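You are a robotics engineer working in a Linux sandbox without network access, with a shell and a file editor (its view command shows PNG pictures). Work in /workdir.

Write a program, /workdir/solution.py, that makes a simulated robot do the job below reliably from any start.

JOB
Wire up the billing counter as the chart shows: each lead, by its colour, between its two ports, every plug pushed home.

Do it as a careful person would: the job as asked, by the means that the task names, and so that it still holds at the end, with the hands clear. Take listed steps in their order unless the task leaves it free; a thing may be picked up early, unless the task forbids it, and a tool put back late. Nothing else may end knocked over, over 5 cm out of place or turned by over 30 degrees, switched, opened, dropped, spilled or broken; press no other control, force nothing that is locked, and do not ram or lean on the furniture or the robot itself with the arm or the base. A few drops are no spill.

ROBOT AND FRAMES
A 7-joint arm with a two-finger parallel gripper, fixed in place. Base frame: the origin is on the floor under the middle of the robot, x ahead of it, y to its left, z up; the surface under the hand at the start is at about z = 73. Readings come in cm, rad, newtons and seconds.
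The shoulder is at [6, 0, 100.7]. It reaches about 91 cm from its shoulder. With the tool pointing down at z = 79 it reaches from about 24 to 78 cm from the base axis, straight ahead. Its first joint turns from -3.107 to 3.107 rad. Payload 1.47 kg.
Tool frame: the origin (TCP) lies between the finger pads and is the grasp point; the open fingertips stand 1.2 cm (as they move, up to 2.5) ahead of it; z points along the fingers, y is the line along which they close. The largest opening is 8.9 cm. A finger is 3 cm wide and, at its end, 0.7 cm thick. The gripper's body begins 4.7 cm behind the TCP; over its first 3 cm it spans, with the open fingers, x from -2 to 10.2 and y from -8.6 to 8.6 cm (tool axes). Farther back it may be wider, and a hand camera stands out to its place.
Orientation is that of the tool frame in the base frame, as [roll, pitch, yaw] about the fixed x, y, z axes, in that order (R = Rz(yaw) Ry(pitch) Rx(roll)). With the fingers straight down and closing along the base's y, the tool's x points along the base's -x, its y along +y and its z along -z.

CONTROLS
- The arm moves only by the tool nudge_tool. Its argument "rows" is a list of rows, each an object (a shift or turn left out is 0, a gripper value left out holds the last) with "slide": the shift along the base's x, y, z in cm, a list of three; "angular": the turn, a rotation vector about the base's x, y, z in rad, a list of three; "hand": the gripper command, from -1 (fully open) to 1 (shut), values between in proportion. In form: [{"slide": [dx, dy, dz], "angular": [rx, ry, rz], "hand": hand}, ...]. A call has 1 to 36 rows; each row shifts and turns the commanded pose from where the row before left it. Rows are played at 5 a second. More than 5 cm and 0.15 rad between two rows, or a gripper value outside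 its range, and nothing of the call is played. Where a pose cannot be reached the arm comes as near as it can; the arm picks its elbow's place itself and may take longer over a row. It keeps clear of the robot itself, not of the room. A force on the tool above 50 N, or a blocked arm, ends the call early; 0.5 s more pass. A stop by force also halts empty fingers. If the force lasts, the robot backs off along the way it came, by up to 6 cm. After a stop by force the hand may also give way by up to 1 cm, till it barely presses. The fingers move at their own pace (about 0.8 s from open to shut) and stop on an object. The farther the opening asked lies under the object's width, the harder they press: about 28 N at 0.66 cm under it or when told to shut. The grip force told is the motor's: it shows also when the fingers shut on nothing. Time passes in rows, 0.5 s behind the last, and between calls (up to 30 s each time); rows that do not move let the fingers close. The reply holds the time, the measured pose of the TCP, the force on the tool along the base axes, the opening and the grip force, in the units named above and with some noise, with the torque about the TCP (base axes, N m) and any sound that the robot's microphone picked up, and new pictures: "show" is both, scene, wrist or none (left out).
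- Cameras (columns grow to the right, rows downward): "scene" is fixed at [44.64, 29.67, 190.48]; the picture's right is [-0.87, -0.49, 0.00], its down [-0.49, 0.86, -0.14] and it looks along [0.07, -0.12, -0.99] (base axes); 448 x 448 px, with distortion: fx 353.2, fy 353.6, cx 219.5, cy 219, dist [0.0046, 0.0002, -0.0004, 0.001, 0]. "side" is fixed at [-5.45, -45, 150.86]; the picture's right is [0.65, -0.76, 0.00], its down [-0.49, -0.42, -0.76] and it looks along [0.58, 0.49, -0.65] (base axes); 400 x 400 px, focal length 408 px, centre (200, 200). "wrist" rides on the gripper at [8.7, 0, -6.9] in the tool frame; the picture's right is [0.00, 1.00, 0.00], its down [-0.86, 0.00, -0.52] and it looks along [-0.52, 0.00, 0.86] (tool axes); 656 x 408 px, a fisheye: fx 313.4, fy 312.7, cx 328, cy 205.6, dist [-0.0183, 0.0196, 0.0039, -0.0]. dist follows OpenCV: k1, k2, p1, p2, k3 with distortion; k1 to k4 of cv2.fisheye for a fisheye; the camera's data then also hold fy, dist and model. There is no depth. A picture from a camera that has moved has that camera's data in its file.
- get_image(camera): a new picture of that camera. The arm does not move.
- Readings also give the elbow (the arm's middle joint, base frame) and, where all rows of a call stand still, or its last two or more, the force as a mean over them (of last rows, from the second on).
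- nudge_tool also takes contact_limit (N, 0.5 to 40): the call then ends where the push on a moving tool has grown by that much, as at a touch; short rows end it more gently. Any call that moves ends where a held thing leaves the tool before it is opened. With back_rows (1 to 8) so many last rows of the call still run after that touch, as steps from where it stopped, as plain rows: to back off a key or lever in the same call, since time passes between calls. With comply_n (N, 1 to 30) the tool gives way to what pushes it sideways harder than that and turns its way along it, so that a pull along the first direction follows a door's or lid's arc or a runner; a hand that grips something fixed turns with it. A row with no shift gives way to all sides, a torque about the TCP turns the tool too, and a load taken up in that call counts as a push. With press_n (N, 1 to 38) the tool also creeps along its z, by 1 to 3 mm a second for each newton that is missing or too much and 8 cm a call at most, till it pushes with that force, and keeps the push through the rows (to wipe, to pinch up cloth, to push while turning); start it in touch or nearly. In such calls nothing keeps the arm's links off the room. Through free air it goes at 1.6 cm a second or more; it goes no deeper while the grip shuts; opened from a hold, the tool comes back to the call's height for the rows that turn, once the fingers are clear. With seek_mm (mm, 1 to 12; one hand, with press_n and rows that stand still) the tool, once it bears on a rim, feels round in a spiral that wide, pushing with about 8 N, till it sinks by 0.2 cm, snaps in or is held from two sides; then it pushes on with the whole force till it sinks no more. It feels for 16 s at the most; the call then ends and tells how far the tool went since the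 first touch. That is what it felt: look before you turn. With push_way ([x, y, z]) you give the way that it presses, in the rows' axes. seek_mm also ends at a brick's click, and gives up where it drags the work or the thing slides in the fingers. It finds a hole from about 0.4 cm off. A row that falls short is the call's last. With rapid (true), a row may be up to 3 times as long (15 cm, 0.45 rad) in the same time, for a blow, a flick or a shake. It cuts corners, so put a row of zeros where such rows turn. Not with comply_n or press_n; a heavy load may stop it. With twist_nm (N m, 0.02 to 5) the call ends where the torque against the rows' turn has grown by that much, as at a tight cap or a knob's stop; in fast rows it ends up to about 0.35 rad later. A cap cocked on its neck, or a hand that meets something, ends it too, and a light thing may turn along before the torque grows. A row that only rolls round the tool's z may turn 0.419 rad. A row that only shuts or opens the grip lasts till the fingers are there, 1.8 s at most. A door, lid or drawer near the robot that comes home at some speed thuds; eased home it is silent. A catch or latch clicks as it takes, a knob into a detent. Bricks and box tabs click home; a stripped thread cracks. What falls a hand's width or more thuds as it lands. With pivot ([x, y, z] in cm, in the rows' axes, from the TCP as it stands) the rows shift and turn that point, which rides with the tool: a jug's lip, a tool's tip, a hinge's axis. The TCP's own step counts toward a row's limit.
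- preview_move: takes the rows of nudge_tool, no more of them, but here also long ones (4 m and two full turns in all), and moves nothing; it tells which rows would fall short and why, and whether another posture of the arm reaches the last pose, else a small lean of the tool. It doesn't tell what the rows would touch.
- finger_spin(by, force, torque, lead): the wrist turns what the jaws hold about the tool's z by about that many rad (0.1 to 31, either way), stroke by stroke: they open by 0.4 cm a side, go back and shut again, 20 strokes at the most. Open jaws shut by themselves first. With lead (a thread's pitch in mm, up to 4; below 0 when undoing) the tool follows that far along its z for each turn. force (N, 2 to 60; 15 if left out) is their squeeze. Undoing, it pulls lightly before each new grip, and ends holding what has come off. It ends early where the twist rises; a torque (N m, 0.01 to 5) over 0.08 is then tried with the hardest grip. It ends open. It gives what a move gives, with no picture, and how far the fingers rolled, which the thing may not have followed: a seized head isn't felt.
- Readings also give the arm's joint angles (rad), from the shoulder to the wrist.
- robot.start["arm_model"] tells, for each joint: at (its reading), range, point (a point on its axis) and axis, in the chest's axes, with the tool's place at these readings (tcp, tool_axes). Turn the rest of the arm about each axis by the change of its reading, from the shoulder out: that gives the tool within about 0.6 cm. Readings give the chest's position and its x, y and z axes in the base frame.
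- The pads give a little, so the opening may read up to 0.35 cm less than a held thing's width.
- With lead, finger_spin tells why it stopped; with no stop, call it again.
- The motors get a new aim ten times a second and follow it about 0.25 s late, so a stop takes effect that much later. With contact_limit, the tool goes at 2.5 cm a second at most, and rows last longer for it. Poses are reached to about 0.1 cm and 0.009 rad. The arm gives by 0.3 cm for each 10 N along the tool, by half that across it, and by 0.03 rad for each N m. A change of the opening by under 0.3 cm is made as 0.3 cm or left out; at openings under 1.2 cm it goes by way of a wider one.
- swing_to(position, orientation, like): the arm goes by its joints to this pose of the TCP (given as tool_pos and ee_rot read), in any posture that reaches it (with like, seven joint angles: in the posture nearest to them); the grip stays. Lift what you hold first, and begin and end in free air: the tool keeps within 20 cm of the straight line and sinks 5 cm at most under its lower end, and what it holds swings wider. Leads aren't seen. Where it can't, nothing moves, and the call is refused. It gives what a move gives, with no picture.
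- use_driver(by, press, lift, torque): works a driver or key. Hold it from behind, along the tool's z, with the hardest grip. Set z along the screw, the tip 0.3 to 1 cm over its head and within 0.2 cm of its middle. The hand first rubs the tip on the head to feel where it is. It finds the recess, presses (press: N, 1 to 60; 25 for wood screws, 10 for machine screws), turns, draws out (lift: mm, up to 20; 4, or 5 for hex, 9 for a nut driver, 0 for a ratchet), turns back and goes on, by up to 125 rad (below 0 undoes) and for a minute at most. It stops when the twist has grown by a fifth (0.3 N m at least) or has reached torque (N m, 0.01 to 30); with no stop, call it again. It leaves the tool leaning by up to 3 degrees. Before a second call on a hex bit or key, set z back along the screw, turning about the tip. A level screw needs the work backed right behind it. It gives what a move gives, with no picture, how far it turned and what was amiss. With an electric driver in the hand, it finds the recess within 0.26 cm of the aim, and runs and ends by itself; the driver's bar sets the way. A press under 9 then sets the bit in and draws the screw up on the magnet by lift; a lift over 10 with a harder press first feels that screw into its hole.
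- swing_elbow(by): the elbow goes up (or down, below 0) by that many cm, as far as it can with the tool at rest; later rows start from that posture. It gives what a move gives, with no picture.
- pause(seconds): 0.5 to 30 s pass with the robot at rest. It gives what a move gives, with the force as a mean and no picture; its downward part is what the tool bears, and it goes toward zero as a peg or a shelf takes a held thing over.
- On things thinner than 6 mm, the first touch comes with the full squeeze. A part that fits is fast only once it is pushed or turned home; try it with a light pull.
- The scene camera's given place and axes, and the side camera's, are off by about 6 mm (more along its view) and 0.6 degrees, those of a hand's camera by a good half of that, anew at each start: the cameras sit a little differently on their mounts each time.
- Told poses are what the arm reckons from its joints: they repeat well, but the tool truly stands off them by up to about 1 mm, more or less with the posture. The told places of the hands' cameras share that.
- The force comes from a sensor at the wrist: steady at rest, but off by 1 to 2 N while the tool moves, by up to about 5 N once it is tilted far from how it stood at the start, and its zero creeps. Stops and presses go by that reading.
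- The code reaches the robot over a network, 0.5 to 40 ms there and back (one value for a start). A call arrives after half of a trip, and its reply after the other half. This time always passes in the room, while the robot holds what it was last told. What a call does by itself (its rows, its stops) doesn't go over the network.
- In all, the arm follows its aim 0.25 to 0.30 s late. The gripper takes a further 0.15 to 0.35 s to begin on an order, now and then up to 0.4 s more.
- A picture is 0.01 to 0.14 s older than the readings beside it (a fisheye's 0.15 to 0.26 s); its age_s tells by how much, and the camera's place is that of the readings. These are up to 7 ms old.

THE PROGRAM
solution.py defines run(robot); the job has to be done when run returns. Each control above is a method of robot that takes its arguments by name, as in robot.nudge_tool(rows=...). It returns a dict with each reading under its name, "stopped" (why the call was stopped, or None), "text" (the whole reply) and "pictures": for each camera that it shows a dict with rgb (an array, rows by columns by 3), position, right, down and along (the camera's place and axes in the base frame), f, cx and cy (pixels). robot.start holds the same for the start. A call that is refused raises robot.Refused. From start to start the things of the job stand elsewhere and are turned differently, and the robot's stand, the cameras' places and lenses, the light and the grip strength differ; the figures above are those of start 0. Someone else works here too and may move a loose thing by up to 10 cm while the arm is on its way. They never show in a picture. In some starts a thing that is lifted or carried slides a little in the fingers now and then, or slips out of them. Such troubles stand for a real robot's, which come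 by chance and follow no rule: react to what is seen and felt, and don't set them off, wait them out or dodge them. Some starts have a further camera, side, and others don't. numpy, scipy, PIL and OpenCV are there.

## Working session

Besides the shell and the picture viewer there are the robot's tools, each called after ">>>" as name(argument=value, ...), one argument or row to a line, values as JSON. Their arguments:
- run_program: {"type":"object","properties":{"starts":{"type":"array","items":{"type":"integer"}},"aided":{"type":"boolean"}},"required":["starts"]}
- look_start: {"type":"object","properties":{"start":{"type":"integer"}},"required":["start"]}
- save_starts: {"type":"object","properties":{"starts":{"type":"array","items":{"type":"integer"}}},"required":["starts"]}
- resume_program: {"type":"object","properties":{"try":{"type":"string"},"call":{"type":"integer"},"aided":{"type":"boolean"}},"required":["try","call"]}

Start 0 reads:
time_s: 0.0
tool_pos: [36.08, 30.58, 109.62]
ee_rot: [3.14, 0.0, -3.14]
force: [0.0, 0.0, 0.0]
wrist_torque: [0.0, 0.0, 0.0]
finger_gap: 8.88
grasp_force: 0.0
joint angles: [0.785, -0.166, 0.007, 1.85, 0.002, 1.456, -2.351]
elbow: [6.21, 0.31, 130.51]
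chest position: [-0.02, -0.02, 100.69]
chest axes: [[1.0, 0.0004, 0.0], [-0.0004, 1.0, 0.0], [0.0, 0.0, 1.0]]
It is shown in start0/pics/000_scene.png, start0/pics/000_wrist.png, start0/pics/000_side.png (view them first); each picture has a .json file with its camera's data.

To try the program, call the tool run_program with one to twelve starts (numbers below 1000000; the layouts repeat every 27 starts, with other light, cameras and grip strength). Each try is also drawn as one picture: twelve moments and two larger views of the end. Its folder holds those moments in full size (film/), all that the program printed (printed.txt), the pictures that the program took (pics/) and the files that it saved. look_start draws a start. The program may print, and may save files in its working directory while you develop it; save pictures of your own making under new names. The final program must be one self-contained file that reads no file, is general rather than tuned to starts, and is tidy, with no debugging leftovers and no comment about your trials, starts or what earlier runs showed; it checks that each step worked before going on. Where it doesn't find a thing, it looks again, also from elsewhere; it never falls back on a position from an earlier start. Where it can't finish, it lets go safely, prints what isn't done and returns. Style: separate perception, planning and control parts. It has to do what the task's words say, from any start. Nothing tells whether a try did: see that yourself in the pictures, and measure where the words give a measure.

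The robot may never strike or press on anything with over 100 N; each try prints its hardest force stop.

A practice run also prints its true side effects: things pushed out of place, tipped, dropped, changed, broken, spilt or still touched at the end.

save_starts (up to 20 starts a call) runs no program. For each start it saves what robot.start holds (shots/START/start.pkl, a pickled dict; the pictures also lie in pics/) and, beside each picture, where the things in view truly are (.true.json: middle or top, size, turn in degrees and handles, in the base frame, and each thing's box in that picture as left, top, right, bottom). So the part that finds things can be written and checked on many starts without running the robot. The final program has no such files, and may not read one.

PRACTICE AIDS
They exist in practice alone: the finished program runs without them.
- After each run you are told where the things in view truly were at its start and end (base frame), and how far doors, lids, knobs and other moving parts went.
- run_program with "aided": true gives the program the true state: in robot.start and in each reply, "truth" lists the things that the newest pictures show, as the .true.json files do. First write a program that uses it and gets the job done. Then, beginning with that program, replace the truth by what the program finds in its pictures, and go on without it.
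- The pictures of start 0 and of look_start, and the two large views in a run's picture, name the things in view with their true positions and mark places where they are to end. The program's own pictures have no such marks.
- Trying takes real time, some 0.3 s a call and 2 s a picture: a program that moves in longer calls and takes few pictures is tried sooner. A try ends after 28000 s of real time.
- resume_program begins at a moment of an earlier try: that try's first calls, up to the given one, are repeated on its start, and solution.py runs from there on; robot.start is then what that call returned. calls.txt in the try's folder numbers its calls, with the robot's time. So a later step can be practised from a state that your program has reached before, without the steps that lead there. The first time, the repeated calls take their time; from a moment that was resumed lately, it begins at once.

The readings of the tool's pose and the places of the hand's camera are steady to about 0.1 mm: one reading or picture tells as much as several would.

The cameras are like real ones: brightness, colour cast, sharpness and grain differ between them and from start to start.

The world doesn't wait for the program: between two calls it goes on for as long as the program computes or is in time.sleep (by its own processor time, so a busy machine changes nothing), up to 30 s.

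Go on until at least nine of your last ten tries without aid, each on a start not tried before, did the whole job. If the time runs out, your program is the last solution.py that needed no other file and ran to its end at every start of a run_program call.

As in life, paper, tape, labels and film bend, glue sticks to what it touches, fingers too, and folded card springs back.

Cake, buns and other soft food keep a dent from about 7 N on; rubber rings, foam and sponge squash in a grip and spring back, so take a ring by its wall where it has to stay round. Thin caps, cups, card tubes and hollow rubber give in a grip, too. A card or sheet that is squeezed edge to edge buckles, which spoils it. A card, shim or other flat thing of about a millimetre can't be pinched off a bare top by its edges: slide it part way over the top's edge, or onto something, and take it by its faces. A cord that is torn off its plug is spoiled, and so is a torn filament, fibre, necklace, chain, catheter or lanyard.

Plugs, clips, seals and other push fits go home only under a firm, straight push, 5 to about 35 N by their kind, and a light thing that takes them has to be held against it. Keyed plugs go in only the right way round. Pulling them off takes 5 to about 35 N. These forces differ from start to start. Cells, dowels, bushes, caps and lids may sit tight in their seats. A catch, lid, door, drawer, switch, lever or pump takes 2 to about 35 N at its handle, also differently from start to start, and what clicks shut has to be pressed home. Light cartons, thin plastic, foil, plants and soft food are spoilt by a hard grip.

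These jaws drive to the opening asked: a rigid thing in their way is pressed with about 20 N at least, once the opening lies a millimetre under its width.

```bash
cd /workdir; ls -laR . | head -50; cat start0/pics/*.json; nproc; python3 -c "import cv2, scipy, numpy, sys; print(cv2.__version__, scipy.__version__, numpy.__version__, sys.version)"
```

```text
.:
total 16
drwxr-xr-x  4 agent agent 4096 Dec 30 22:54 .
drwxr-xr-x 22 root  root  4096 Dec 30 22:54 ..
drwxr-xr-x  2 agent agent 4096 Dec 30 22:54 pics
drwxr-xr-x  3 agent agent 4096 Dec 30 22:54 start0

./pics:
total 8
drwxr-xr-x 2 agent agent 4096 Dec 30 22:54 .
drwxr-xr-x 4 agent agent 4096 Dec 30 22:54 ..

./start0:
total 12
drwxr-xr-x 3 agent agent 4096 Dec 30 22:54 .
drwxr-xr-x 4 agent agent 4096 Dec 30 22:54 ..
drwxr-xr-x 2 agent agent 4096 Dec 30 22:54 pics

./start0/pics:
total 1012
drwxr-xr-x 2 agent agent   4096 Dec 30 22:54 .
drwxr-xr-x 3 agent agent   4096 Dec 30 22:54 ..
-rw-r--r-- 1 agent agent    272 Jan  1  1970 000_scene.json
-rw-r--r-- 1 agent agent 312773 Jan  1  1970 000_scene.png
-rw-r--r-- 1 agent agent    196 Jan  1  1970 000_side.json
-rw-r--r-- 1 agent agent 300090 Jan  1  1970 000_side.png
-rw-r--r-- 1 agent agent    267 Jan  1  1970 000_wrist.json
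-rw-r--r-- 1 agent agent 396647 Jan  1  1970 000_wrist.png
{"position": [44.64, 29.67, 190.48], "right": [-0.8691, -0.4946, 0.0], "down": [-0.49, 0.8611, -0.1356], "along": [0.0671, -0.1179, -0.9908], "f": 353.2, "cx": 219.5, "cy": 219.0, "fy": 353.6, "dist": [0.0046, 0.0002, -0.0004, 0.001, 0], "model": "radial", "age_s": 0.077}{"position": [-5.45, -45.0, 150.86], "right": [0.6484, -0.7613, 0.0], "down": [-0.4924, -0.4195, -0.7626], "along": [0.5805, 0.4945, -0.6469], "f": 407.6, "cx": 200.0, "cy": 200.0, "age_s": 0.051}{"position": [27.36, 30.51, 116.58], "right": [-0.0021, 1.0, -0.001], "down": [0.8556, 0.0024, 0.5177], "along": [0.5177, 0.0002, -0.8556], "f": 313.4, "cx": 328.0, "cy": 205.6, "fy": 312.7, "dist": [-0.0183, 0.0196, 0.0039, -0.0], "model": "fisheye", "age_s": 0.189}2
4.12.0 1.16.1 2.3.5 3.13.15 (main, Aug  5 2026, 12:25:43) [GCC 15.3.0]
```

View /workdir/start0/pics/000_scene.png

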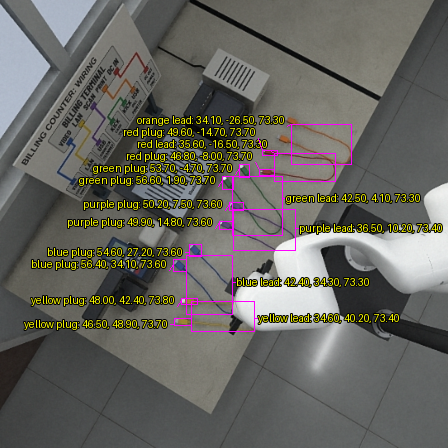

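View /workdir/start0/pics/000_wrist.png

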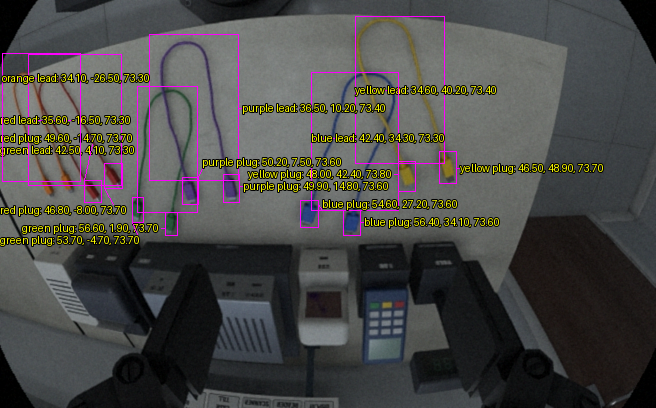

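View /workdir/start0/pics/000_side.png

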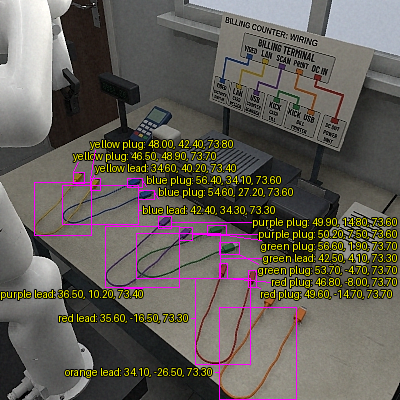

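>>> save_starts(
  starts=[0,1,2,3,4,5,6,7,8,9,10,11,12,13,14,15,16,17,18,19],
)

```text
shots/0: start.pkl, pics/000_scene.true.json, pics/000_wrist.true.json, pics/000_side.true.json
shots/1: start.pkl, pics/000_scene.true.json, pics/000_wrist.true.json, pics/000_side.true.json
shots/2: start.pkl, pics/000_scene.true.json, pics/000_wrist.true.json, pics/000_side.true.json
shots/3: start.pkl, pics/000_scene.true.json, pics/000_wrist.true.json, pics/000_side.true.json
shots/4: start.pkl, pics/000_scene.true.json, pics/000_wrist.true.json, pics/000_side.true.json
shots/5: start.pkl, pics/000_scene.true.json, pics/000_wrist.true.json, pics/000_side.true.json
shots/6: start.pkl, pics/000_scene.true.json, pics/000_wrist.true.json, pics/000_side.true.json
shots/7: start.pkl, pics/000_scene.true.json, pics/000_wrist.true.json, pics/000_side.true.json
shots/8: start.pkl, pics/000_scene.true.json, pics/000_wrist.true.json, pics/000_side.true.json
shots/9: start.pkl, pics/000_scene.true.json, pics/000_wrist.true.json, pics/000_side.true.json
shots/10: start.pkl, pics/000_scene.true.json, pics/000_wrist.true.json, pics/000_side.true.json
shots/11: start.pkl, pics/000_scene.true.json, pics/000_wrist.true.json, pics/000_side.true.json
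shots/12: start.pkl, pics/000_scene.true.json, pics/000_wrist.true.json, pics/000_side.true.json
shots/13: start.pkl, pics/000_scene.true.json, pics/000_wrist.true.json, pics/000_side.true.json
shots/14: start.pkl, pics/000_scene.true.json, pics/000_wrist.true.json, pics/000_side.true.json
shots/15: start.pkl, pics/000_scene.true.json, pics/000_wrist.true.json, pics/000_side.true.json
shots/16: start.pkl, pics/000_scene.true.json, pics/000_wrist.true.json, pics/000_side.true.json
shots/17: start.pkl, pics/000_scene.true.json, pics/000_wrist.true.json, pics/000_side.true.json
shots/18: start.pkl, pics/000_scene.true.json, pics/000_wrist.true.json, pics/000_side.true.json
shots/19: start.pkl, pics/000_scene.true.json, pics/000_wrist.true.json, pics/000_side.true.json
```

```bash
cd /workdir; ls shots/0 shots/0/pics; for f in shots/0/pics/*.true.json; do echo $f; cat $f; echo; done; python3 -c "
import pickle
d=pickle.load(open('shots/0/start.pkl','rb'))
for k,v in d.items():
    if k=='pictures':
        for c,p in v.items(): print(c,{a:(b if a!='rgb' else b.shape) for a,b in p.items()})
    else: print(k,v)
"
```

```text
shots/0:
pics
start.pkl

shots/0/pics:
000_scene.json
000_scene.png
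000_scene.true.json
000_side.json
000_side.png
000_side.true.json
000_wrist.json
000_wrist.png
000_wrist.true.json
shots/0/pics/000_scene.true.json
{"time_s": 0.0, "things": [{"name": "yellow lead", "centre": [34.6, 40.2, 73.4], "corners": [[25.4, 39.7, 73.2], [27.7, 34.6, 73.3], [45.8, 41.4, 73.8], [44.3, 47.9, 73.7]], "top_z": 73.8, "box": [191, 301, 254, 331]}, {"name": "yellow plug", "centre": [46.5, 48.9, 73.7], "size": [1.7, 1.5, 5.3], "yaw": -66.0, "tilt": 90, "foot_top_z": [73.0, 74.5], "box": [174, 318, 191, 325]}, {"name": "yellow plug", "centre": [48.0, 42.4, 73.8], "size": [1.7, 1.5, 5.3], "yaw": -64.0, "tilt": 90, "foot_top_z": [73.0, 74.5], "box": [181, 298, 197, 304]}, {"name": "blue lead", "centre": [42.4, 34.3, 73.3], "corners": [[33.3, 34.1, 73.2], [52.5, 27.8, 73.6], [54.2, 34.5, 73.6], [34.5, 39.2, 73.2]], "top_z": 73.7, "box": [186, 255, 232, 314]}, {"name": "blue plug", "centre": [56.4, 34.1, 73.6], "size": [2.2, 1.3, 4.9], "yaw": -100.0, "tilt": 90, "foot_top_z": [73.0, 74.3], "box": [173, 259, 186, 271]}, {"name": "blue plug", "centre": [54.6, 27.2, 73.6], "size": [2.2, 1.3, 4.9], "yaw": -106.0, "tilt": 90, "foot_top_z": [73.0, 74.3], "box": [189, 244, 201, 256]}, {"name": "purple lead", "centre": [36.5, 10.2, 73.4], "corners": [[27.6, 12.7, 73.2], [28.2, 7.0, 73.4], [48.0, 7.3, 73.6], [47.7, 14.6, 73.6]], "top_z": 73.7, "box": [233, 209, 295, 250]}, {"name": "purple plug", "centre": [49.9, 14.8, 73.6], "size": [1.8, 1.2, 4.9], "yaw": -86.0, "tilt": 90, "foot_top_z": [73.0, 74.2], "box": [219, 221, 233, 229]}, {"name": "purple plug", "centre": [50.2, 7.5, 73.6], "size": [1.8, 1.2, 4.9], "yaw": -85.0, "tilt": 90, "foot_top_z": [73.0, 74.2], "box": [229, 202, 243, 210]}, {"name": "green lead", "centre": [42.5, 4.1, 73.3], "corners": [[33.8, 5.1, 73.2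], [51.5, -3.7, 73.7], [54.4, 2.9, 73.7], [35.8, 10.0, 73.2]], "top_z": 73.8, "box": [232, 176, 282, 235]}, {"name": "green plug", "centre": [56.6, 1.9, 73.7], "size": [1.7, 1.5, 5.3], "yaw": -114.0, "tilt": 90, "foot_top_z": [73.0, 74.5], "box": [222, 176, 233, 189]}, {"name": "green plug", "centre": [53.7, -4.7, 73.7], "size": [1.7, 1.5, 5.3], "yaw": -114.0, "tilt": 90, "foot_top_z": [73.0, 74.5], "box": [239, 164, 249, 177]}, {"name": "red lead", "centre": [35.6, -16.5, 73.3], "corners": [[26.7, -17.3, 73.2], [29.1, -22.5, 73.2], [47.5, -15.6, 73.7], [44.7, -8.9, 73.7]], "top_z": 73.7, "box": [274, 153, 335, 181]}, {"name": "red plug", "centre": [46.8, -8.0, 73.7], "size": [1.4, 1.4, 5.0], "yaw": -68.0, "tilt": 90, "foot_top_z": [73.0, 74.4], "box": [259, 169, 274, 175]}, {"name": "red plug", "centre": [49.6, -14.7, 73.7], "size": [1.4, 1.4, 5.0], "yaw": -68.0, "tilt": 90, "foot_top_z": [73.0, 74.4], "box": [262, 150, 277, 155]}, {"name": "orange lead", "centre": [34.1, -26.5, 73.3], "corners": [[25.0, -24.5, 73.2], [26.0, -30.0, 73.2], [45.8, -28.9, 73.6], [45.0, -21.7, 73.6]], "top_z": 73.6, "box": [291, 124, 351, 164]}]}
shots/0/pics/000_side.true.json
{"time_s": 0.0, "things": [{"name": "yellow lead", "centre": [34.6, 40.2, 73.4], "corners": [[25.4, 39.7, 73.2], [27.7, 34.6, 73.3], [45.8, 41.4, 73.8], [44.3, 47.9, 73.7]], "top_z": 73.8, "box": [34, 182, 91, 235]}, {"name": "yellow plug", "centre": [46.5, 48.9, 73.7], "size": [1.7, 1.5, 5.3], "yaw": -66.0, "tilt": 90, "foot_top_z": [73.0, 74.5], "box": [73, 172, 84, 183]}, {"name": "yellow plug", "centre": [48.0, 42.4, 73.8], "size": [1.7, 1.5, 5.3], "yaw": -64.0, "tilt": 90, "foot_top_z": [73.0, 74.5], "box": [90, 178, 100, 190]}, {"name": "blue lead", "centre": [42.4, 34.3, 73.3], "corners": [[33.3, 34.1, 73.2],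 [52.5, 27.8, 73.6], [54.2, 34.5, 73.6], [34.5, 39.2, 73.2]], "top_z": 73.7, "box": [62, 185, 138, 224]}, {"name": "blue plug", "centre": [56.4, 34.1, 73.6], "size": [2.2, 1.3, 4.9], "yaw": -100.0, "tilt": 90, "foot_top_z": [73.0, 74.3], "box": [127, 178, 142, 187]}, {"name": "blue plug", "centre": [54.6, 27.2, 73.6], "size": [2.2, 1.3, 4.9], "yaw": -106.0, "tilt": 90, "foot_top_z": [73.0, 74.3], "box": [138, 190, 154, 199]}, {"name": "purple lead", "centre": [36.5, 10.2, 73.4], "corners": [[27.6, 12.7, 73.2], [28.2, 7.0, 73.4], [48.0, 7.3, 73.6], [47.7, 14.6, 73.6]], "top_z": 73.7, "box": [105, 226, 179, 287]}, {"name": "purple plug", "centre": [49.9, 14.8, 73.6], "size": [1.8, 1.2, 4.9], "yaw": -86.0, "tilt": 90, "foot_top_z": [73.0, 74.2], "box": [158, 216, 171, 228]}, {"name": "purple plug", "centre": [50.2, 7.5, 73.6], "size": [1.8, 1.2, 4.9], "yaw": -85.0, "tilt": 90, "foot_top_z": [73.0, 74.2], "box": [179, 227, 192, 240]}, {"name": "green lead", "centre": [42.5, 4.1, 73.3], "corners": [[33.8, 5.1, 73.2], [51.5, -3.7, 73.7], [54.4, 2.9, 73.7], [35.8, 10.0, 73.2]], "top_z": 73.8, "box": [136, 233, 220, 278]}, {"name": "green plug", "centre": [56.6, 1.9, 73.7], "size": [1.7, 1.5, 5.3], "yaw": -114.0, "tilt": 90, "foot_top_z": [73.0, 74.5], "box": [207, 225, 226, 235]}, {"name": "green plug", "centre": [53.7, -4.7, 73.7], "size": [1.7, 1.5, 5.3], "yaw": -114.0, "tilt": 90, "foot_top_z": [73.0, 74.5], "box": [219, 242, 239, 254]}, {"name": "red lead", "centre": [35.6, -16.5, 73.3], "corners": [[26.7, -17.3, 73.2], [29.1, -22.5, 73.2], [47.5, -15.6, 73.7], [44.7, -8.9, 73.7]], "top_z": 73.7, "box": [195, 278, 250, 364]}, {"name": "red plug", "centre": [46.8, -8.0, 73.7], "size": [1.4, 1.4, 5.0], "yaw": -68.0, "tilt": 90, "foot_top_z": [73.0, 74.4], "box": [219, 263, 227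, 278]}, {"name": "red plug", "centre": [49.6, -14.7, 73.7], "size": [1.4, 1.4, 5.0], "yaw": -68.0, "tilt": 90, "foot_top_z": [73.0, 74.4], "box": [248, 270, 256, 287]}, {"name": "orange lead", "centre": [34.1, -26.5, 73.3], "corners": [[25.0, -24.5, 73.2], [26.0, -30.0, 73.2], [45.8, -28.9, 73.6], [45.0, -21.7, 73.6]], "top_z": 73.6, "box": [219, 307, 296, 399]}]}
shots/0/pics/000_wrist.true.json
{"time_s": 0.0, "things": [{"name": "yellow lead", "centre": [34.6, 40.2, 73.4], "corners": [[25.4, 39.7, 73.2], [27.7, 34.6, 73.3], [45.8, 41.4, 73.8], [44.3, 47.9, 73.7]], "top_z": 73.8, "box": [355, 16, 444, 163]}, {"name": "yellow plug", "centre": [46.5, 48.9, 73.7], "size": [1.7, 1.5, 5.3], "yaw": -66.0, "tilt": 90, "foot_top_z": [73.0, 74.5], "box": [439, 151, 456, 183]}, {"name": "yellow plug", "centre": [48.0, 42.4, 73.8], "size": [1.7, 1.5, 5.3], "yaw": -64.0, "tilt": 90, "foot_top_z": [73.0, 74.5], "box": [398, 161, 415, 191]}, {"name": "blue lead", "centre": [42.4, 34.3, 73.3], "corners": [[33.3, 34.1, 73.2], [52.5, 27.8, 73.6], [54.2, 34.5, 73.6], [34.5, 39.2, 73.2]], "top_z": 73.7, "box": [311, 72, 398, 210]}, {"name": "blue plug", "centre": [56.4, 34.1, 73.6], "size": [2.2, 1.3, 4.9], "yaw": -100.0, "tilt": 90, "foot_top_z": [73.0, 74.3], "box": [343, 210, 360, 235]}, {"name": "blue plug", "centre": [54.6, 27.2, 73.6], "size": [2.2, 1.3, 4.9], "yaw": -106.0, "tilt": 90, "foot_top_z": [73.0, 74.3], "box": [300, 200, 318, 227]}, {"name": "purple lead", "centre": [36.5, 10.2, 73.4], "corners": [[27.6, 12.7, 73.2], [28.2, 7.0, 73.4], [48.0, 7.3, 73.6], [47.7, 14.6, 73.6]], "top_z": 73.7, "box": [149, 34, 238, 180]}, {"name": "purple plug", "centre": [49.9, 14.8, 73.6], "size": [1.8, 1.2, 4.9], "yaw": -86.0, "tilt": 90, "foot_top_z": [73.0, 74.2], "box": [223, 174, 239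, 202]}, {"name": "purple plug", "centre": [50.2, 7.5, 73.6], "size": [1.8, 1.2, 4.9], "yaw": -85.0, "tilt": 90, "foot_top_z": [73.0, 74.2], "box": [182, 177, 198, 204]}, {"name": "green lead", "centre": [42.5, 4.1, 73.3], "corners": [[33.8, 5.1, 73.2], [51.5, -3.7, 73.7], [54.4, 2.9, 73.7], [35.8, 10.0, 73.2]], "top_z": 73.8, "box": [137, 86, 197, 212]}, {"name": "green plug", "centre": [56.6, 1.9, 73.7], "size": [1.7, 1.5, 5.3], "yaw": -114.0, "tilt": 90, "foot_top_z": [73.0, 74.5], "box": [165, 212, 177, 235]}, {"name": "green plug", "centre": [53.7, -4.7, 73.7], "size": [1.7, 1.5, 5.3], "yaw": -114.0, "tilt": 90, "foot_top_z": [73.0, 74.5], "box": [132, 197, 143, 222]}, {"name": "red lead", "centre": [35.6, -16.5, 73.3], "corners": [[26.7, -17.3, 73.2], [29.1, -22.5, 73.2], [47.5, -15.6, 73.7], [44.7, -8.9, 73.7]], "top_z": 73.7, "box": [28, 54, 121, 185]}, {"name": "red plug", "centre": [46.8, -8.0, 73.7], "size": [1.4, 1.4, 5.0], "yaw": -68.0, "tilt": 90, "foot_top_z": [73.0, 74.4], "box": [104, 163, 122, 188]}, {"name": "red plug", "centre": [49.6, -14.7, 73.7], "size": [1.4, 1.4, 5.0], "yaw": -68.0, "tilt": 90, "foot_top_z": [73.0, 74.4], "box": [84, 180, 101, 202]}, {"name": "orange lead", "centre": [34.1, -26.5, 73.3], "corners": [[25.0, -24.5, 73.2], [26.0, -30.0, 73.2], [45.8, -28.9, 73.6], [45.0, -21.7, 73.6]], "top_z": 73.6, "box": [2, 53, 80, 181]}]}
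stopped None
text time_s: 0.0
tool_pos: [36.08, 30.58, 109.62]
ee_rot: [3.14, 0.0, -3.14]
force: [0.0, 0.0, 0.0]
wrist_torque: [0.0, 0.0, 0.0]
finger_gap: 8.88
grasp_force: 0.0
joint angles: [0.785, -0.166, 0.007, 1.85, 0.002, 1.456, -2.351]
elbow: [6.21, 0.31, 130.51]
chest position: [-0.02, -0.02, 100.69]
chest axes: [[1.0, 0.0004, 0.0], [-0.0004, 1.0, 0.0], [0.0, 0.0, 1.0]]
time_s 0.0
tool_pos [36.08, 30.58, 109.62]
ee_rot [3.14, 0.0, -3.14]
force [0.0, 0.0, 0.0]
wrist_torque [0.0, 0.0, 0.0]
finger_gap 8.88
grasp_force 0.0
joint angles [0.785, -0.166, 0.007, 1.85, 0.002, 1.456, -2.351]
elbow [6.21, 0.31, 130.51]
chest position [-0.02, -0.02, 100.69]
chest axes [[1.0, 0.0004, 0.0], [-0.0004, 1.0, 0.0], [0.0, 0.0, 1.0]]
scene {'position': array([ 44.64,  29.67, 190.48]), 'right': array([-0.8691, -0.4946,  0.    ]), 'down': array([-0.49  ,  0.8611, -0.1356]), 'along': array([ 0.0671, -0.1179, -0.9908]), 'f': 353.2, 'cx': 219.5, 'cy': 219.0, 'fy': 353.6, 'dist': array([ 0.0046,  0.0002, -0.0004,  0.001 ,  0.    ]), 'model': 'radial', 'age_s': 0.077, 'rgb': (448, 448, 3)}
wrist {'position': array([ 27.36,  30.51, 116.58]), 'right': array([-0.0021,  1.    , -0.001 ]), 'down': array([0.8556, 0.0024, 0.5177]), 'along': array([ 5.177e-01,  2.000e-04, -8.556e-01]), 'f': 313.4, 'cx': 328.0, 'cy': 205.6, 'fy': 312.7, 'dist': array([-0.0183,  0.0196,  0.0039, -0.    ]), 'model': 'fisheye', 'age_s': 0.189, 'rgb': (408, 656, 3)}
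side {'position': array([ -5.45, -45.  , 150.86]), 'right': array([ 0.6484, -0.7613,  0.    ]), 'down': array([-0.4924, -0.4195, -0.7626]), 'along': array([ 0.5805,  0.4945, -0.6469]), 'f': 407.6, 'cx': 200.0, 'cy': 200.0, 'age_s': 0.051, 'rgb': (400, 400, 3)}
arm_model {'at': [0.78575, -0.16563, 0.00611, 1.84953, 0.00209, 1.4563, -2.35166], 'range': [[-3.05433, 3.05433], [-2.02458, 2.05949], [-3.05433, 3.05433], [-0.05236, 3.15905], [-3.05433, 3.05433], [-1.65806, 3.10669], [-3.05433, 3.05433]], 'point': [[6.0, 0.0, 0.0], [6.0, 0.0, 0.0], [2.59, -3.42, 28.9], [6.22, 0.27, 29.76], [30.74, 25.11, 33.6], [30.74, 25.11, 33.6], [36.09, 30.54, 23.91]], 'axis': [[0.0, 0.0, 1.0], [-0.7074, 0.7069, 0.0], [-0.1165, -0.1166, 0.9863], [-0.7116, 0.7025, -0.001], [0.6981, 0.707, -0.1129], [-0.7115, 0.7027, 0.001], [0.0002, 0.0017, -1.0]], 'slides': [False, False, False, False, False, False, False], 'tcp': [36.09, 30.56, 8.93], 'tool_axes': [[-1.0, -0.0018, -0.0002], [-0.0018, 1.0, 0.0017], [0.0002, 0.0017, -1.0]]}
```

>>> save_starts(
  starts=[20,21,22,23,24,25,26,27,28,29,30,31,32,33,34,35,36,37,38,39],
)

```text
shots/20: start.pkl, pics/000_scene.true.json, pics/000_wrist.true.json, pics/000_side.true.json
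shots/21: start.pkl, pics/000_scene.true.json, pics/000_wrist.true.json, pics/000_side.true.json
shots/22: start.pkl, pics/000_scene.true.json, pics/000_wrist.true.json, pics/000_side.true.json
shots/23: start.pkl, pics/000_scene.true.json, pics/000_wrist.true.json, pics/000_side.true.json
shots/24: start.pkl, pics/000_scene.true.json, pics/000_wrist.true.json, pics/000_side.true.json
shots/25: start.pkl, pics/000_scene.true.json, pics/000_wrist.true.json, pics/000_side.true.json
shots/26: start.pkl, pics/000_scene.true.json, pics/000_wrist.true.json, pics/000_side.true.json
shots/27: start.pkl, pics/000_scene.true.json, pics/000_wrist.true.json, pics/000_side.true.json
shots/28: start.pkl, pics/000_scene.true.json, pics/000_wrist.true.json, pics/000_side.true.json
shots/29: start.pkl, pics/000_scene.true.json, pics/000_wrist.true.json, pics/000_side.true.json
shots/30: start.pkl, pics/000_scene.true.json, pics/000_wrist.true.json, pics/000_side.true.json
shots/31: start.pkl, pics/000_scene.true.json, pics/000_wrist.true.json, pics/000_side.true.json
shots/32: start.pkl, pics/000_scene.true.json, pics/000_wrist.true.json, pics/000_side.true.json
shots/33: start.pkl, pics/000_scene.true.json, pics/000_wrist.true.json, pics/000_side.true.json
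shots/34: start.pkl, pics/000_scene.true.json, pics/000_wrist.true.json, pics/000_side.true.json
shots/35: start.pkl, pics/000_scene.true.json, pics/000_wrist.true.json, pics/000_side.true.json
shots/36: start.pkl, pics/000_scene.true.json, pics/000_wrist.true.json, pics/000_side.true.json
shots/37: start.pkl, pics/000_scene.true.json, pics/000_wrist.true.json, pics/000_side.true.json
shots/38: start.pkl, pics/000_scene.true.json, pics/000_wrist.true.json, pics/000_side.true.json
shots/39: start.pkl, pics/000_scene.true.json, pics/000_wrist.true.json, pics/000_side.true.json
```

```bash
cd /workdir; mkdir -p dev tmp; cat > dev/mont.py <<'E'
import pickle,cv2,numpy as np,sys
def load(s): return pickle.load(open(f'/workdir/shots/{s}/start.pkl','rb'))
def save(n,im): cv2.imwrite('/workdir/tmp/'+n,cv2.cvtColor(im,cv2.COLOR_RGB2BGR))
if __name__=='__main__':
    for k in range(3):
        ims=[load(s)['pictures']['scene']['rgb'] for s in range(9*k,9*k+9)]
        save(f'scene{k}.png',np.vstack([np.hstack(ims[i*3:i*3+3]) for i in range(3)]))
        ims=[load(s)['pictures']['wrist']['rgb'] for s in range(9*k,9*k+9)]
        save(f'wrist{k}.png',np.vstack([np.hstack(ims[i*3:i*3+3]) for i in range(3)]))
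        ims=[load(s)['pictures']['side']['rgb'] for s in range(9*k,9*k+9)]
        save(f'side{k}.png',np.vstack([np.hstack(ims[i*3:i*3+3]) for i in range(3)]))
    d=load(0)
    for c in d['pictures']: save(c+'_big.png',cv2.resize(d['pictures'][c]['rgb'],None,fx=3,fy=3,interpolation=cv2.INTER_CUBIC))
    for s in range(40):
        d=load(s); w=d['pictures']['wrist']; print(s,d['tool_pos'],d['ee_rot'],d['chest position'],d['joint angles'],w['f'],w['cx'],w['cy'],w['rgb'].shape,list(d['pictures']))
E
python3 dev/mont.py
```

```text
0 [36.08, 30.58, 109.62] [3.14, 0.0, -3.14] [-0.02, -0.02, 100.69] [0.785, -0.166, 0.007, 1.85, 0.002, 1.456, -2.351] 313.4 328.0 205.6 (408, 656, 3) ['scene', 'wrist', 'side']
1 [34.99, 10.8, 117.93] [-3.142, 0.0, 3.142] [-0.0, 0.0, 100.7] [1.306, -0.641, -0.555, 1.868, -0.332, 1.826, -2.382] 313.4 328.0 205.6 (408, 656, 3) ['scene', 'wrist', 'side']
2 [44.55, 5.17, 117.52] [3.142, 0.002, -3.142] [-0.0, 0.01, 100.7] [1.478, -0.525, -0.915, 1.667, -0.421, 1.794, -2.606] 313.4 328.0 205.6 (408, 656, 3) ['scene', 'wrist', 'side']
3 [42.7, -18.62, 116.36] [-3.141, 0.0, 3.141] [0.0, -0.0, 100.7] [-0.798, -0.183, 0.281, 1.662, 0.051, 1.656, 2.627] 313.4 328.0 205.6 (408, 656, 3) ['scene', 'wrist', 'side']
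4 [44.88, -14.88, 117.85] [3.142, 0.0, -3.142] [0.02, -0.01, 100.69] [-0.944, -0.166, 0.503, 1.583, 0.08, 1.703, 2.705] 313.4 328.0 205.6 (408, 656, 3) ['scene', 'wrist', 'side']
5 [33.32, 16.09, 115.46] [-3.142, 0.002, 3.141] [0.01, 0.02, 100.71] [0.974, -0.525, -0.291, 1.96, -0.147, 1.684, -2.438] 313.4 328.0 205.6 (408, 656, 3) ['scene', 'wrist', 'side']
6 [39.11, 1.4, 109.82] [3.14, 0.002, 3.14] [0.0, 0.01, 100.7] [1.478, -0.984, -0.794, 2.066, -0.661, 1.822, -2.367] 313.4 328.0 205.6 (408, 656, 3) ['scene', 'wrist', 'side']
7 [11.65, 45.77, 112.37] [-3.141, 0.0, 3.142] [-0.02, 0.01, 100.71] [1.438, -0.042, 0.01, 1.637, 0.0, 1.545, -1.693] 313.4 328.0 205.6 (408, 656, 3) ['scene', 'wrist', 'side']
8 [39.09, 8.58, 115.52] [3.14, 0.0, 3.142] [0.01, -0.02, 100.7] [1.484, -0.696, -0.742, 1.869, -0.461, 1.798, -2.381] 313.4 328.0 205.6 (408, 656, 3) ['scene', 'wrist', 'side']
9 [26.25, 29.82, 108.84] [3.14, 0.0, 3.142] [0.01, -0.02, 100.7] [0.97, -0.398, 0.002, 2.084, 0.002, 1.454, -2.168] 313.4 328.0 205.6 (408, 656, 3) ['scene', 'wrist', 'side']
10 [46.54, -21.6, 108.81] [3.14, -0.002, -3.141] [-0.01, 0.01, 100.71] [-0.524, -0.063, 0.031, 1.765, 0.003, 1.442, 2.649] 313.4 328.0 205.6 (408, 656, 3) ['scene', 'wrist', 'side']
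11 [44.63, -12.22, 113.59] [3.141, 0.0, -3.14] [-0.02, -0.01, 100.7] [-0.733, -0.239, 0.358, 1.789, 0.084, 1.578, 2.758] 313.4 328.0 205.6 (408, 656, 3) ['scene', 'wrist', 'side']
12 [39.9, 23.4, 117.77] [3.142, 0.0, -3.142] [0.01, -0.01, 100.69] [0.682, -0.157, -0.068, 1.602, -0.01, 1.696, -2.527] 313.4 328.0 205.6 (408, 656, 3) ['scene', 'wrist', 'side']
13 [38.5, 23.78, 109.94] [3.141, 0.0, 3.141] [-0.01, -0.01, 100.69] [0.798, -0.255, -0.141, 1.923, -0.035, 1.47, -2.478] 313.4 328.0 205.6 (408, 656, 3) ['scene', 'wrist', 'side']
14 [30.19, 21.76, 116.49] [-3.141, 0.002, -3.142] [0.01, -0.0, 100.7] [0.784, -0.456, -0.035, 1.904, -0.016, 1.691, -2.391] 313.4 328.0 205.6 (408, 656, 3) ['scene', 'wrist', 'side']
15 [36.51, 28.48, 114.41] [-3.141, 0.0, -3.141] [-0.01, 0.0, 100.69] [0.768, -0.175, -0.016, 1.721, -0.003, 1.595, -2.388] 313.4 328.0 205.6 (408, 656, 3) ['scene', 'wrist', 'side']
16 [46.47, 22.71, 116.77] [3.141, 0.0, 3.142] [-0.0, 0.02, 100.69] [0.436, 0.012, 0.075, 1.447, -0.002, 1.682, -2.628] 313.4 328.0 205.6 (408, 656, 3) ['scene', 'wrist', 'side']
17 [38.76, -5.88, 109.57] [3.14, 0.0, -3.138] [-0.0, 0.02, 100.69] [1.143, -0.892, -0.785, 2.082, -0.592, 1.745, -2.677] 313.4 328.0 205.6 (408, 656, 3) ['scene', 'wrist', 'side']
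18 [47.58, 24.22, 112.89] [-3.141, -0.002, 3.141] [0.02, 0.0, 100.71] [0.365, 0.037, 0.168, 1.534, -0.005, 1.573, -2.609] 313.4 328.0 205.6 (408, 656, 3) ['scene', 'wrist', 'side']
19 [41.09, 32.78, 107.53] [3.141, 0.0, 3.142] [0.02, -0.0, 100.71] [0.698, 0.003, 0.052, 1.726, 0.0, 1.41, -2.391] 313.4 328.0 205.6 (408, 656, 3) ['scene', 'wrist', 'side']
20 [2.94, 46.16, 117.4] [3.141, 0.0, -3.142] [0.01, -0.0, 100.71] [1.602, 0.016, 0.037, 1.424, -0.002, 1.702, -1.504] 313.4 328.0 205.6 (408, 656, 3) ['scene', 'wrist', 'side']
21 [46.26, -1.55, 116.97] [-3.141, 0.0, 3.141] [-0.01, 0.0, 100.7] [1.808, -0.908, -0.935, 1.588, -0.794, 2.046, -2.463] 313.4 328.0 205.6 (408, 656, 3) ['scene', 'wrist', 'side']
22 [37.44, 11.49, 111.9] [-3.136, 0.0, 3.14] [-0.01, 0.0, 100.69] [1.197, -0.595, -0.574, 2.032, -0.312, 1.627, -2.449] 313.4 328.0 205.6 (408, 656, 3) ['scene', 'wrist', 'side']
23 [38.32, 25.91, 106.99] [-3.138, 0.002, -3.14] [-0.0, 0.01, 100.7] [0.785, -0.22, -0.096, 1.977, -0.024, 1.384, -2.447] 313.4 328.0 205.6 (408, 656, 3) ['scene', 'wrist', 'side']
24 [45.98, -5.52, 115.71] [-3.14, 0.0, 3.141] [0.01, 0.0, 100.69] [1.609, -0.843, -0.97, 1.649, -0.724, 1.948, -2.618] 313.4 328.0 205.6 (408, 656, 3) ['scene', 'wrist', 'side']
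25 [42.28, 24.38, 114.23] [-3.142, 0.0, -3.141] [0.0, 0.0, 100.71] [0.618, -0.11, -0.026, 1.658, -0.003, 1.593, -2.548] 313.4 328.0 205.6 (408, 656, 3) ['scene', 'wrist', 'side']
26 [37.2, -12.31, 115.18] [3.141, 0.002, -3.14] [0.01, 0.01, 100.69] [-1.571, -0.709, 0.714, 1.901, 0.454, 1.791, 2.257] 313.4 328.0 205.6 (408, 656, 3) ['scene', 'wrist', 'side']
27 [46.29, -0.01, 112.72] [-3.141, 0.0, 3.14] [-0.01, 0.0, 100.71] [1.77, -0.958, -0.956, 1.751, -0.799, 1.941, -2.41] 313.4 328.0 205.6 (408, 656, 3) ['scene', 'wrist', 'side']
28 [39.09, 2.24, 107.07] [-3.142, 0.0, -3.14] [0.01, 0.0, 100.69] [1.281, -0.853, -0.78, 2.171, -0.56, 1.641, -2.482] 313.4 328.0 205.6 (408, 656, 3) ['scene', 'wrist', 'side']
29 [37.08, 12.48, 114.67] [-3.14, 0.0, -3.14] [-0.0, -0.01, 100.7] [1.265, -0.576, -0.581, 1.934, -0.307, 1.7, -2.421] 313.4 328.0 205.6 (408, 656, 3) ['scene', 'wrist', 'side']
30 [23.01, 34.9, 111.27] [3.138, -0.002, 3.14] [-0.0, -0.0, 100.7] [1.107, -0.295, 0.007, 1.925, 0.005, 1.508, -2.028] 313.4 328.0 205.6 (408, 656, 3) ['scene', 'wrist', 'side']
31 [37.86, -5.28, 114.18] [3.141, 0.0, -3.14] [-0.0, -0.01, 100.68] [-1.613, -0.93, 0.74, 1.939, 0.613, 1.915, 2.258] 313.4 328.0 205.6 (408, 656, 3) ['scene', 'wrist', 'side']
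32 [35.83, 6.34, 114.38] [-3.142, -0.002, -3.14] [-0.0, 0.01, 100.69] [1.206, -0.73, -0.583, 2.005, -0.382, 1.765, -2.47] 313.4 328.0 205.6 (408, 656, 3) ['scene', 'wrist', 'side']
33 [44.27, 6.6, 107.65] [3.142, 0.0, 3.142] [-0.01, 0.02, 100.7] [1.491, -0.674, -0.944, 2.005, -0.531, 1.576, -2.475] 313.4 328.0 205.6 (408, 656, 3) ['scene', 'wrist', 'side']
34 [41.66, 29.5, 115.11] [3.141, 0.0, -3.141] [-0.02, 0.02, 100.71] [0.677, -0.01, 0.014, 1.524, 0.0, 1.628, -2.45] 313.4 328.0 205.6 (408, 656, 3) ['scene', 'wrist', 'side']
35 [37.7, 37.81, 110.12] [-3.141, 0.0, 3.141] [0.01, -0.0, 100.68] [0.855, 0.059, 0.019, 1.585, -0.002, 1.496, -2.269] 313.4 328.0 205.6 (408, 656, 3) ['scene', 'wrist', 'side']
36 [44.06, 1.74, 107.54] [3.141, 0.0, -3.141] [-0.01, 0.0, 100.71] [1.4, -0.744, -0.934, 2.025, -0.576, 1.609, -2.55] 313.4 328.0 205.6 (408, 656, 3) ['scene', 'wrist', 'side']
37 [30.25, 32.92, 116.1] [3.14, 0.002, -3.14] [0.02, -0.01, 100.7] [0.922, -0.188, 0.012, 1.684, 0.002, 1.644, -2.21] 313.4 328.0 205.6 (408, 656, 3) ['scene', 'wrist', 'side']
38 [39.11, 1.72, 110.28] [3.136, 0.0, 3.14] [0.01, -0.02, 100.7] [1.482, -0.972, -0.791, 2.051, -0.649, 1.824, -2.368] 313.4 328.0 205.6 (408, 656, 3) ['scene', 'wrist', 'side']
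39 [44.24, 20.11, 109.8] [-3.141, 0.0, -3.142] [0.02, -0.02, 100.7] [0.902, -0.166, -0.375, 1.831, -0.061, 1.464, -2.604] 313.4 328.0 205.6 (408, 656, 3) ['scene', 'wrist', 'side']
```

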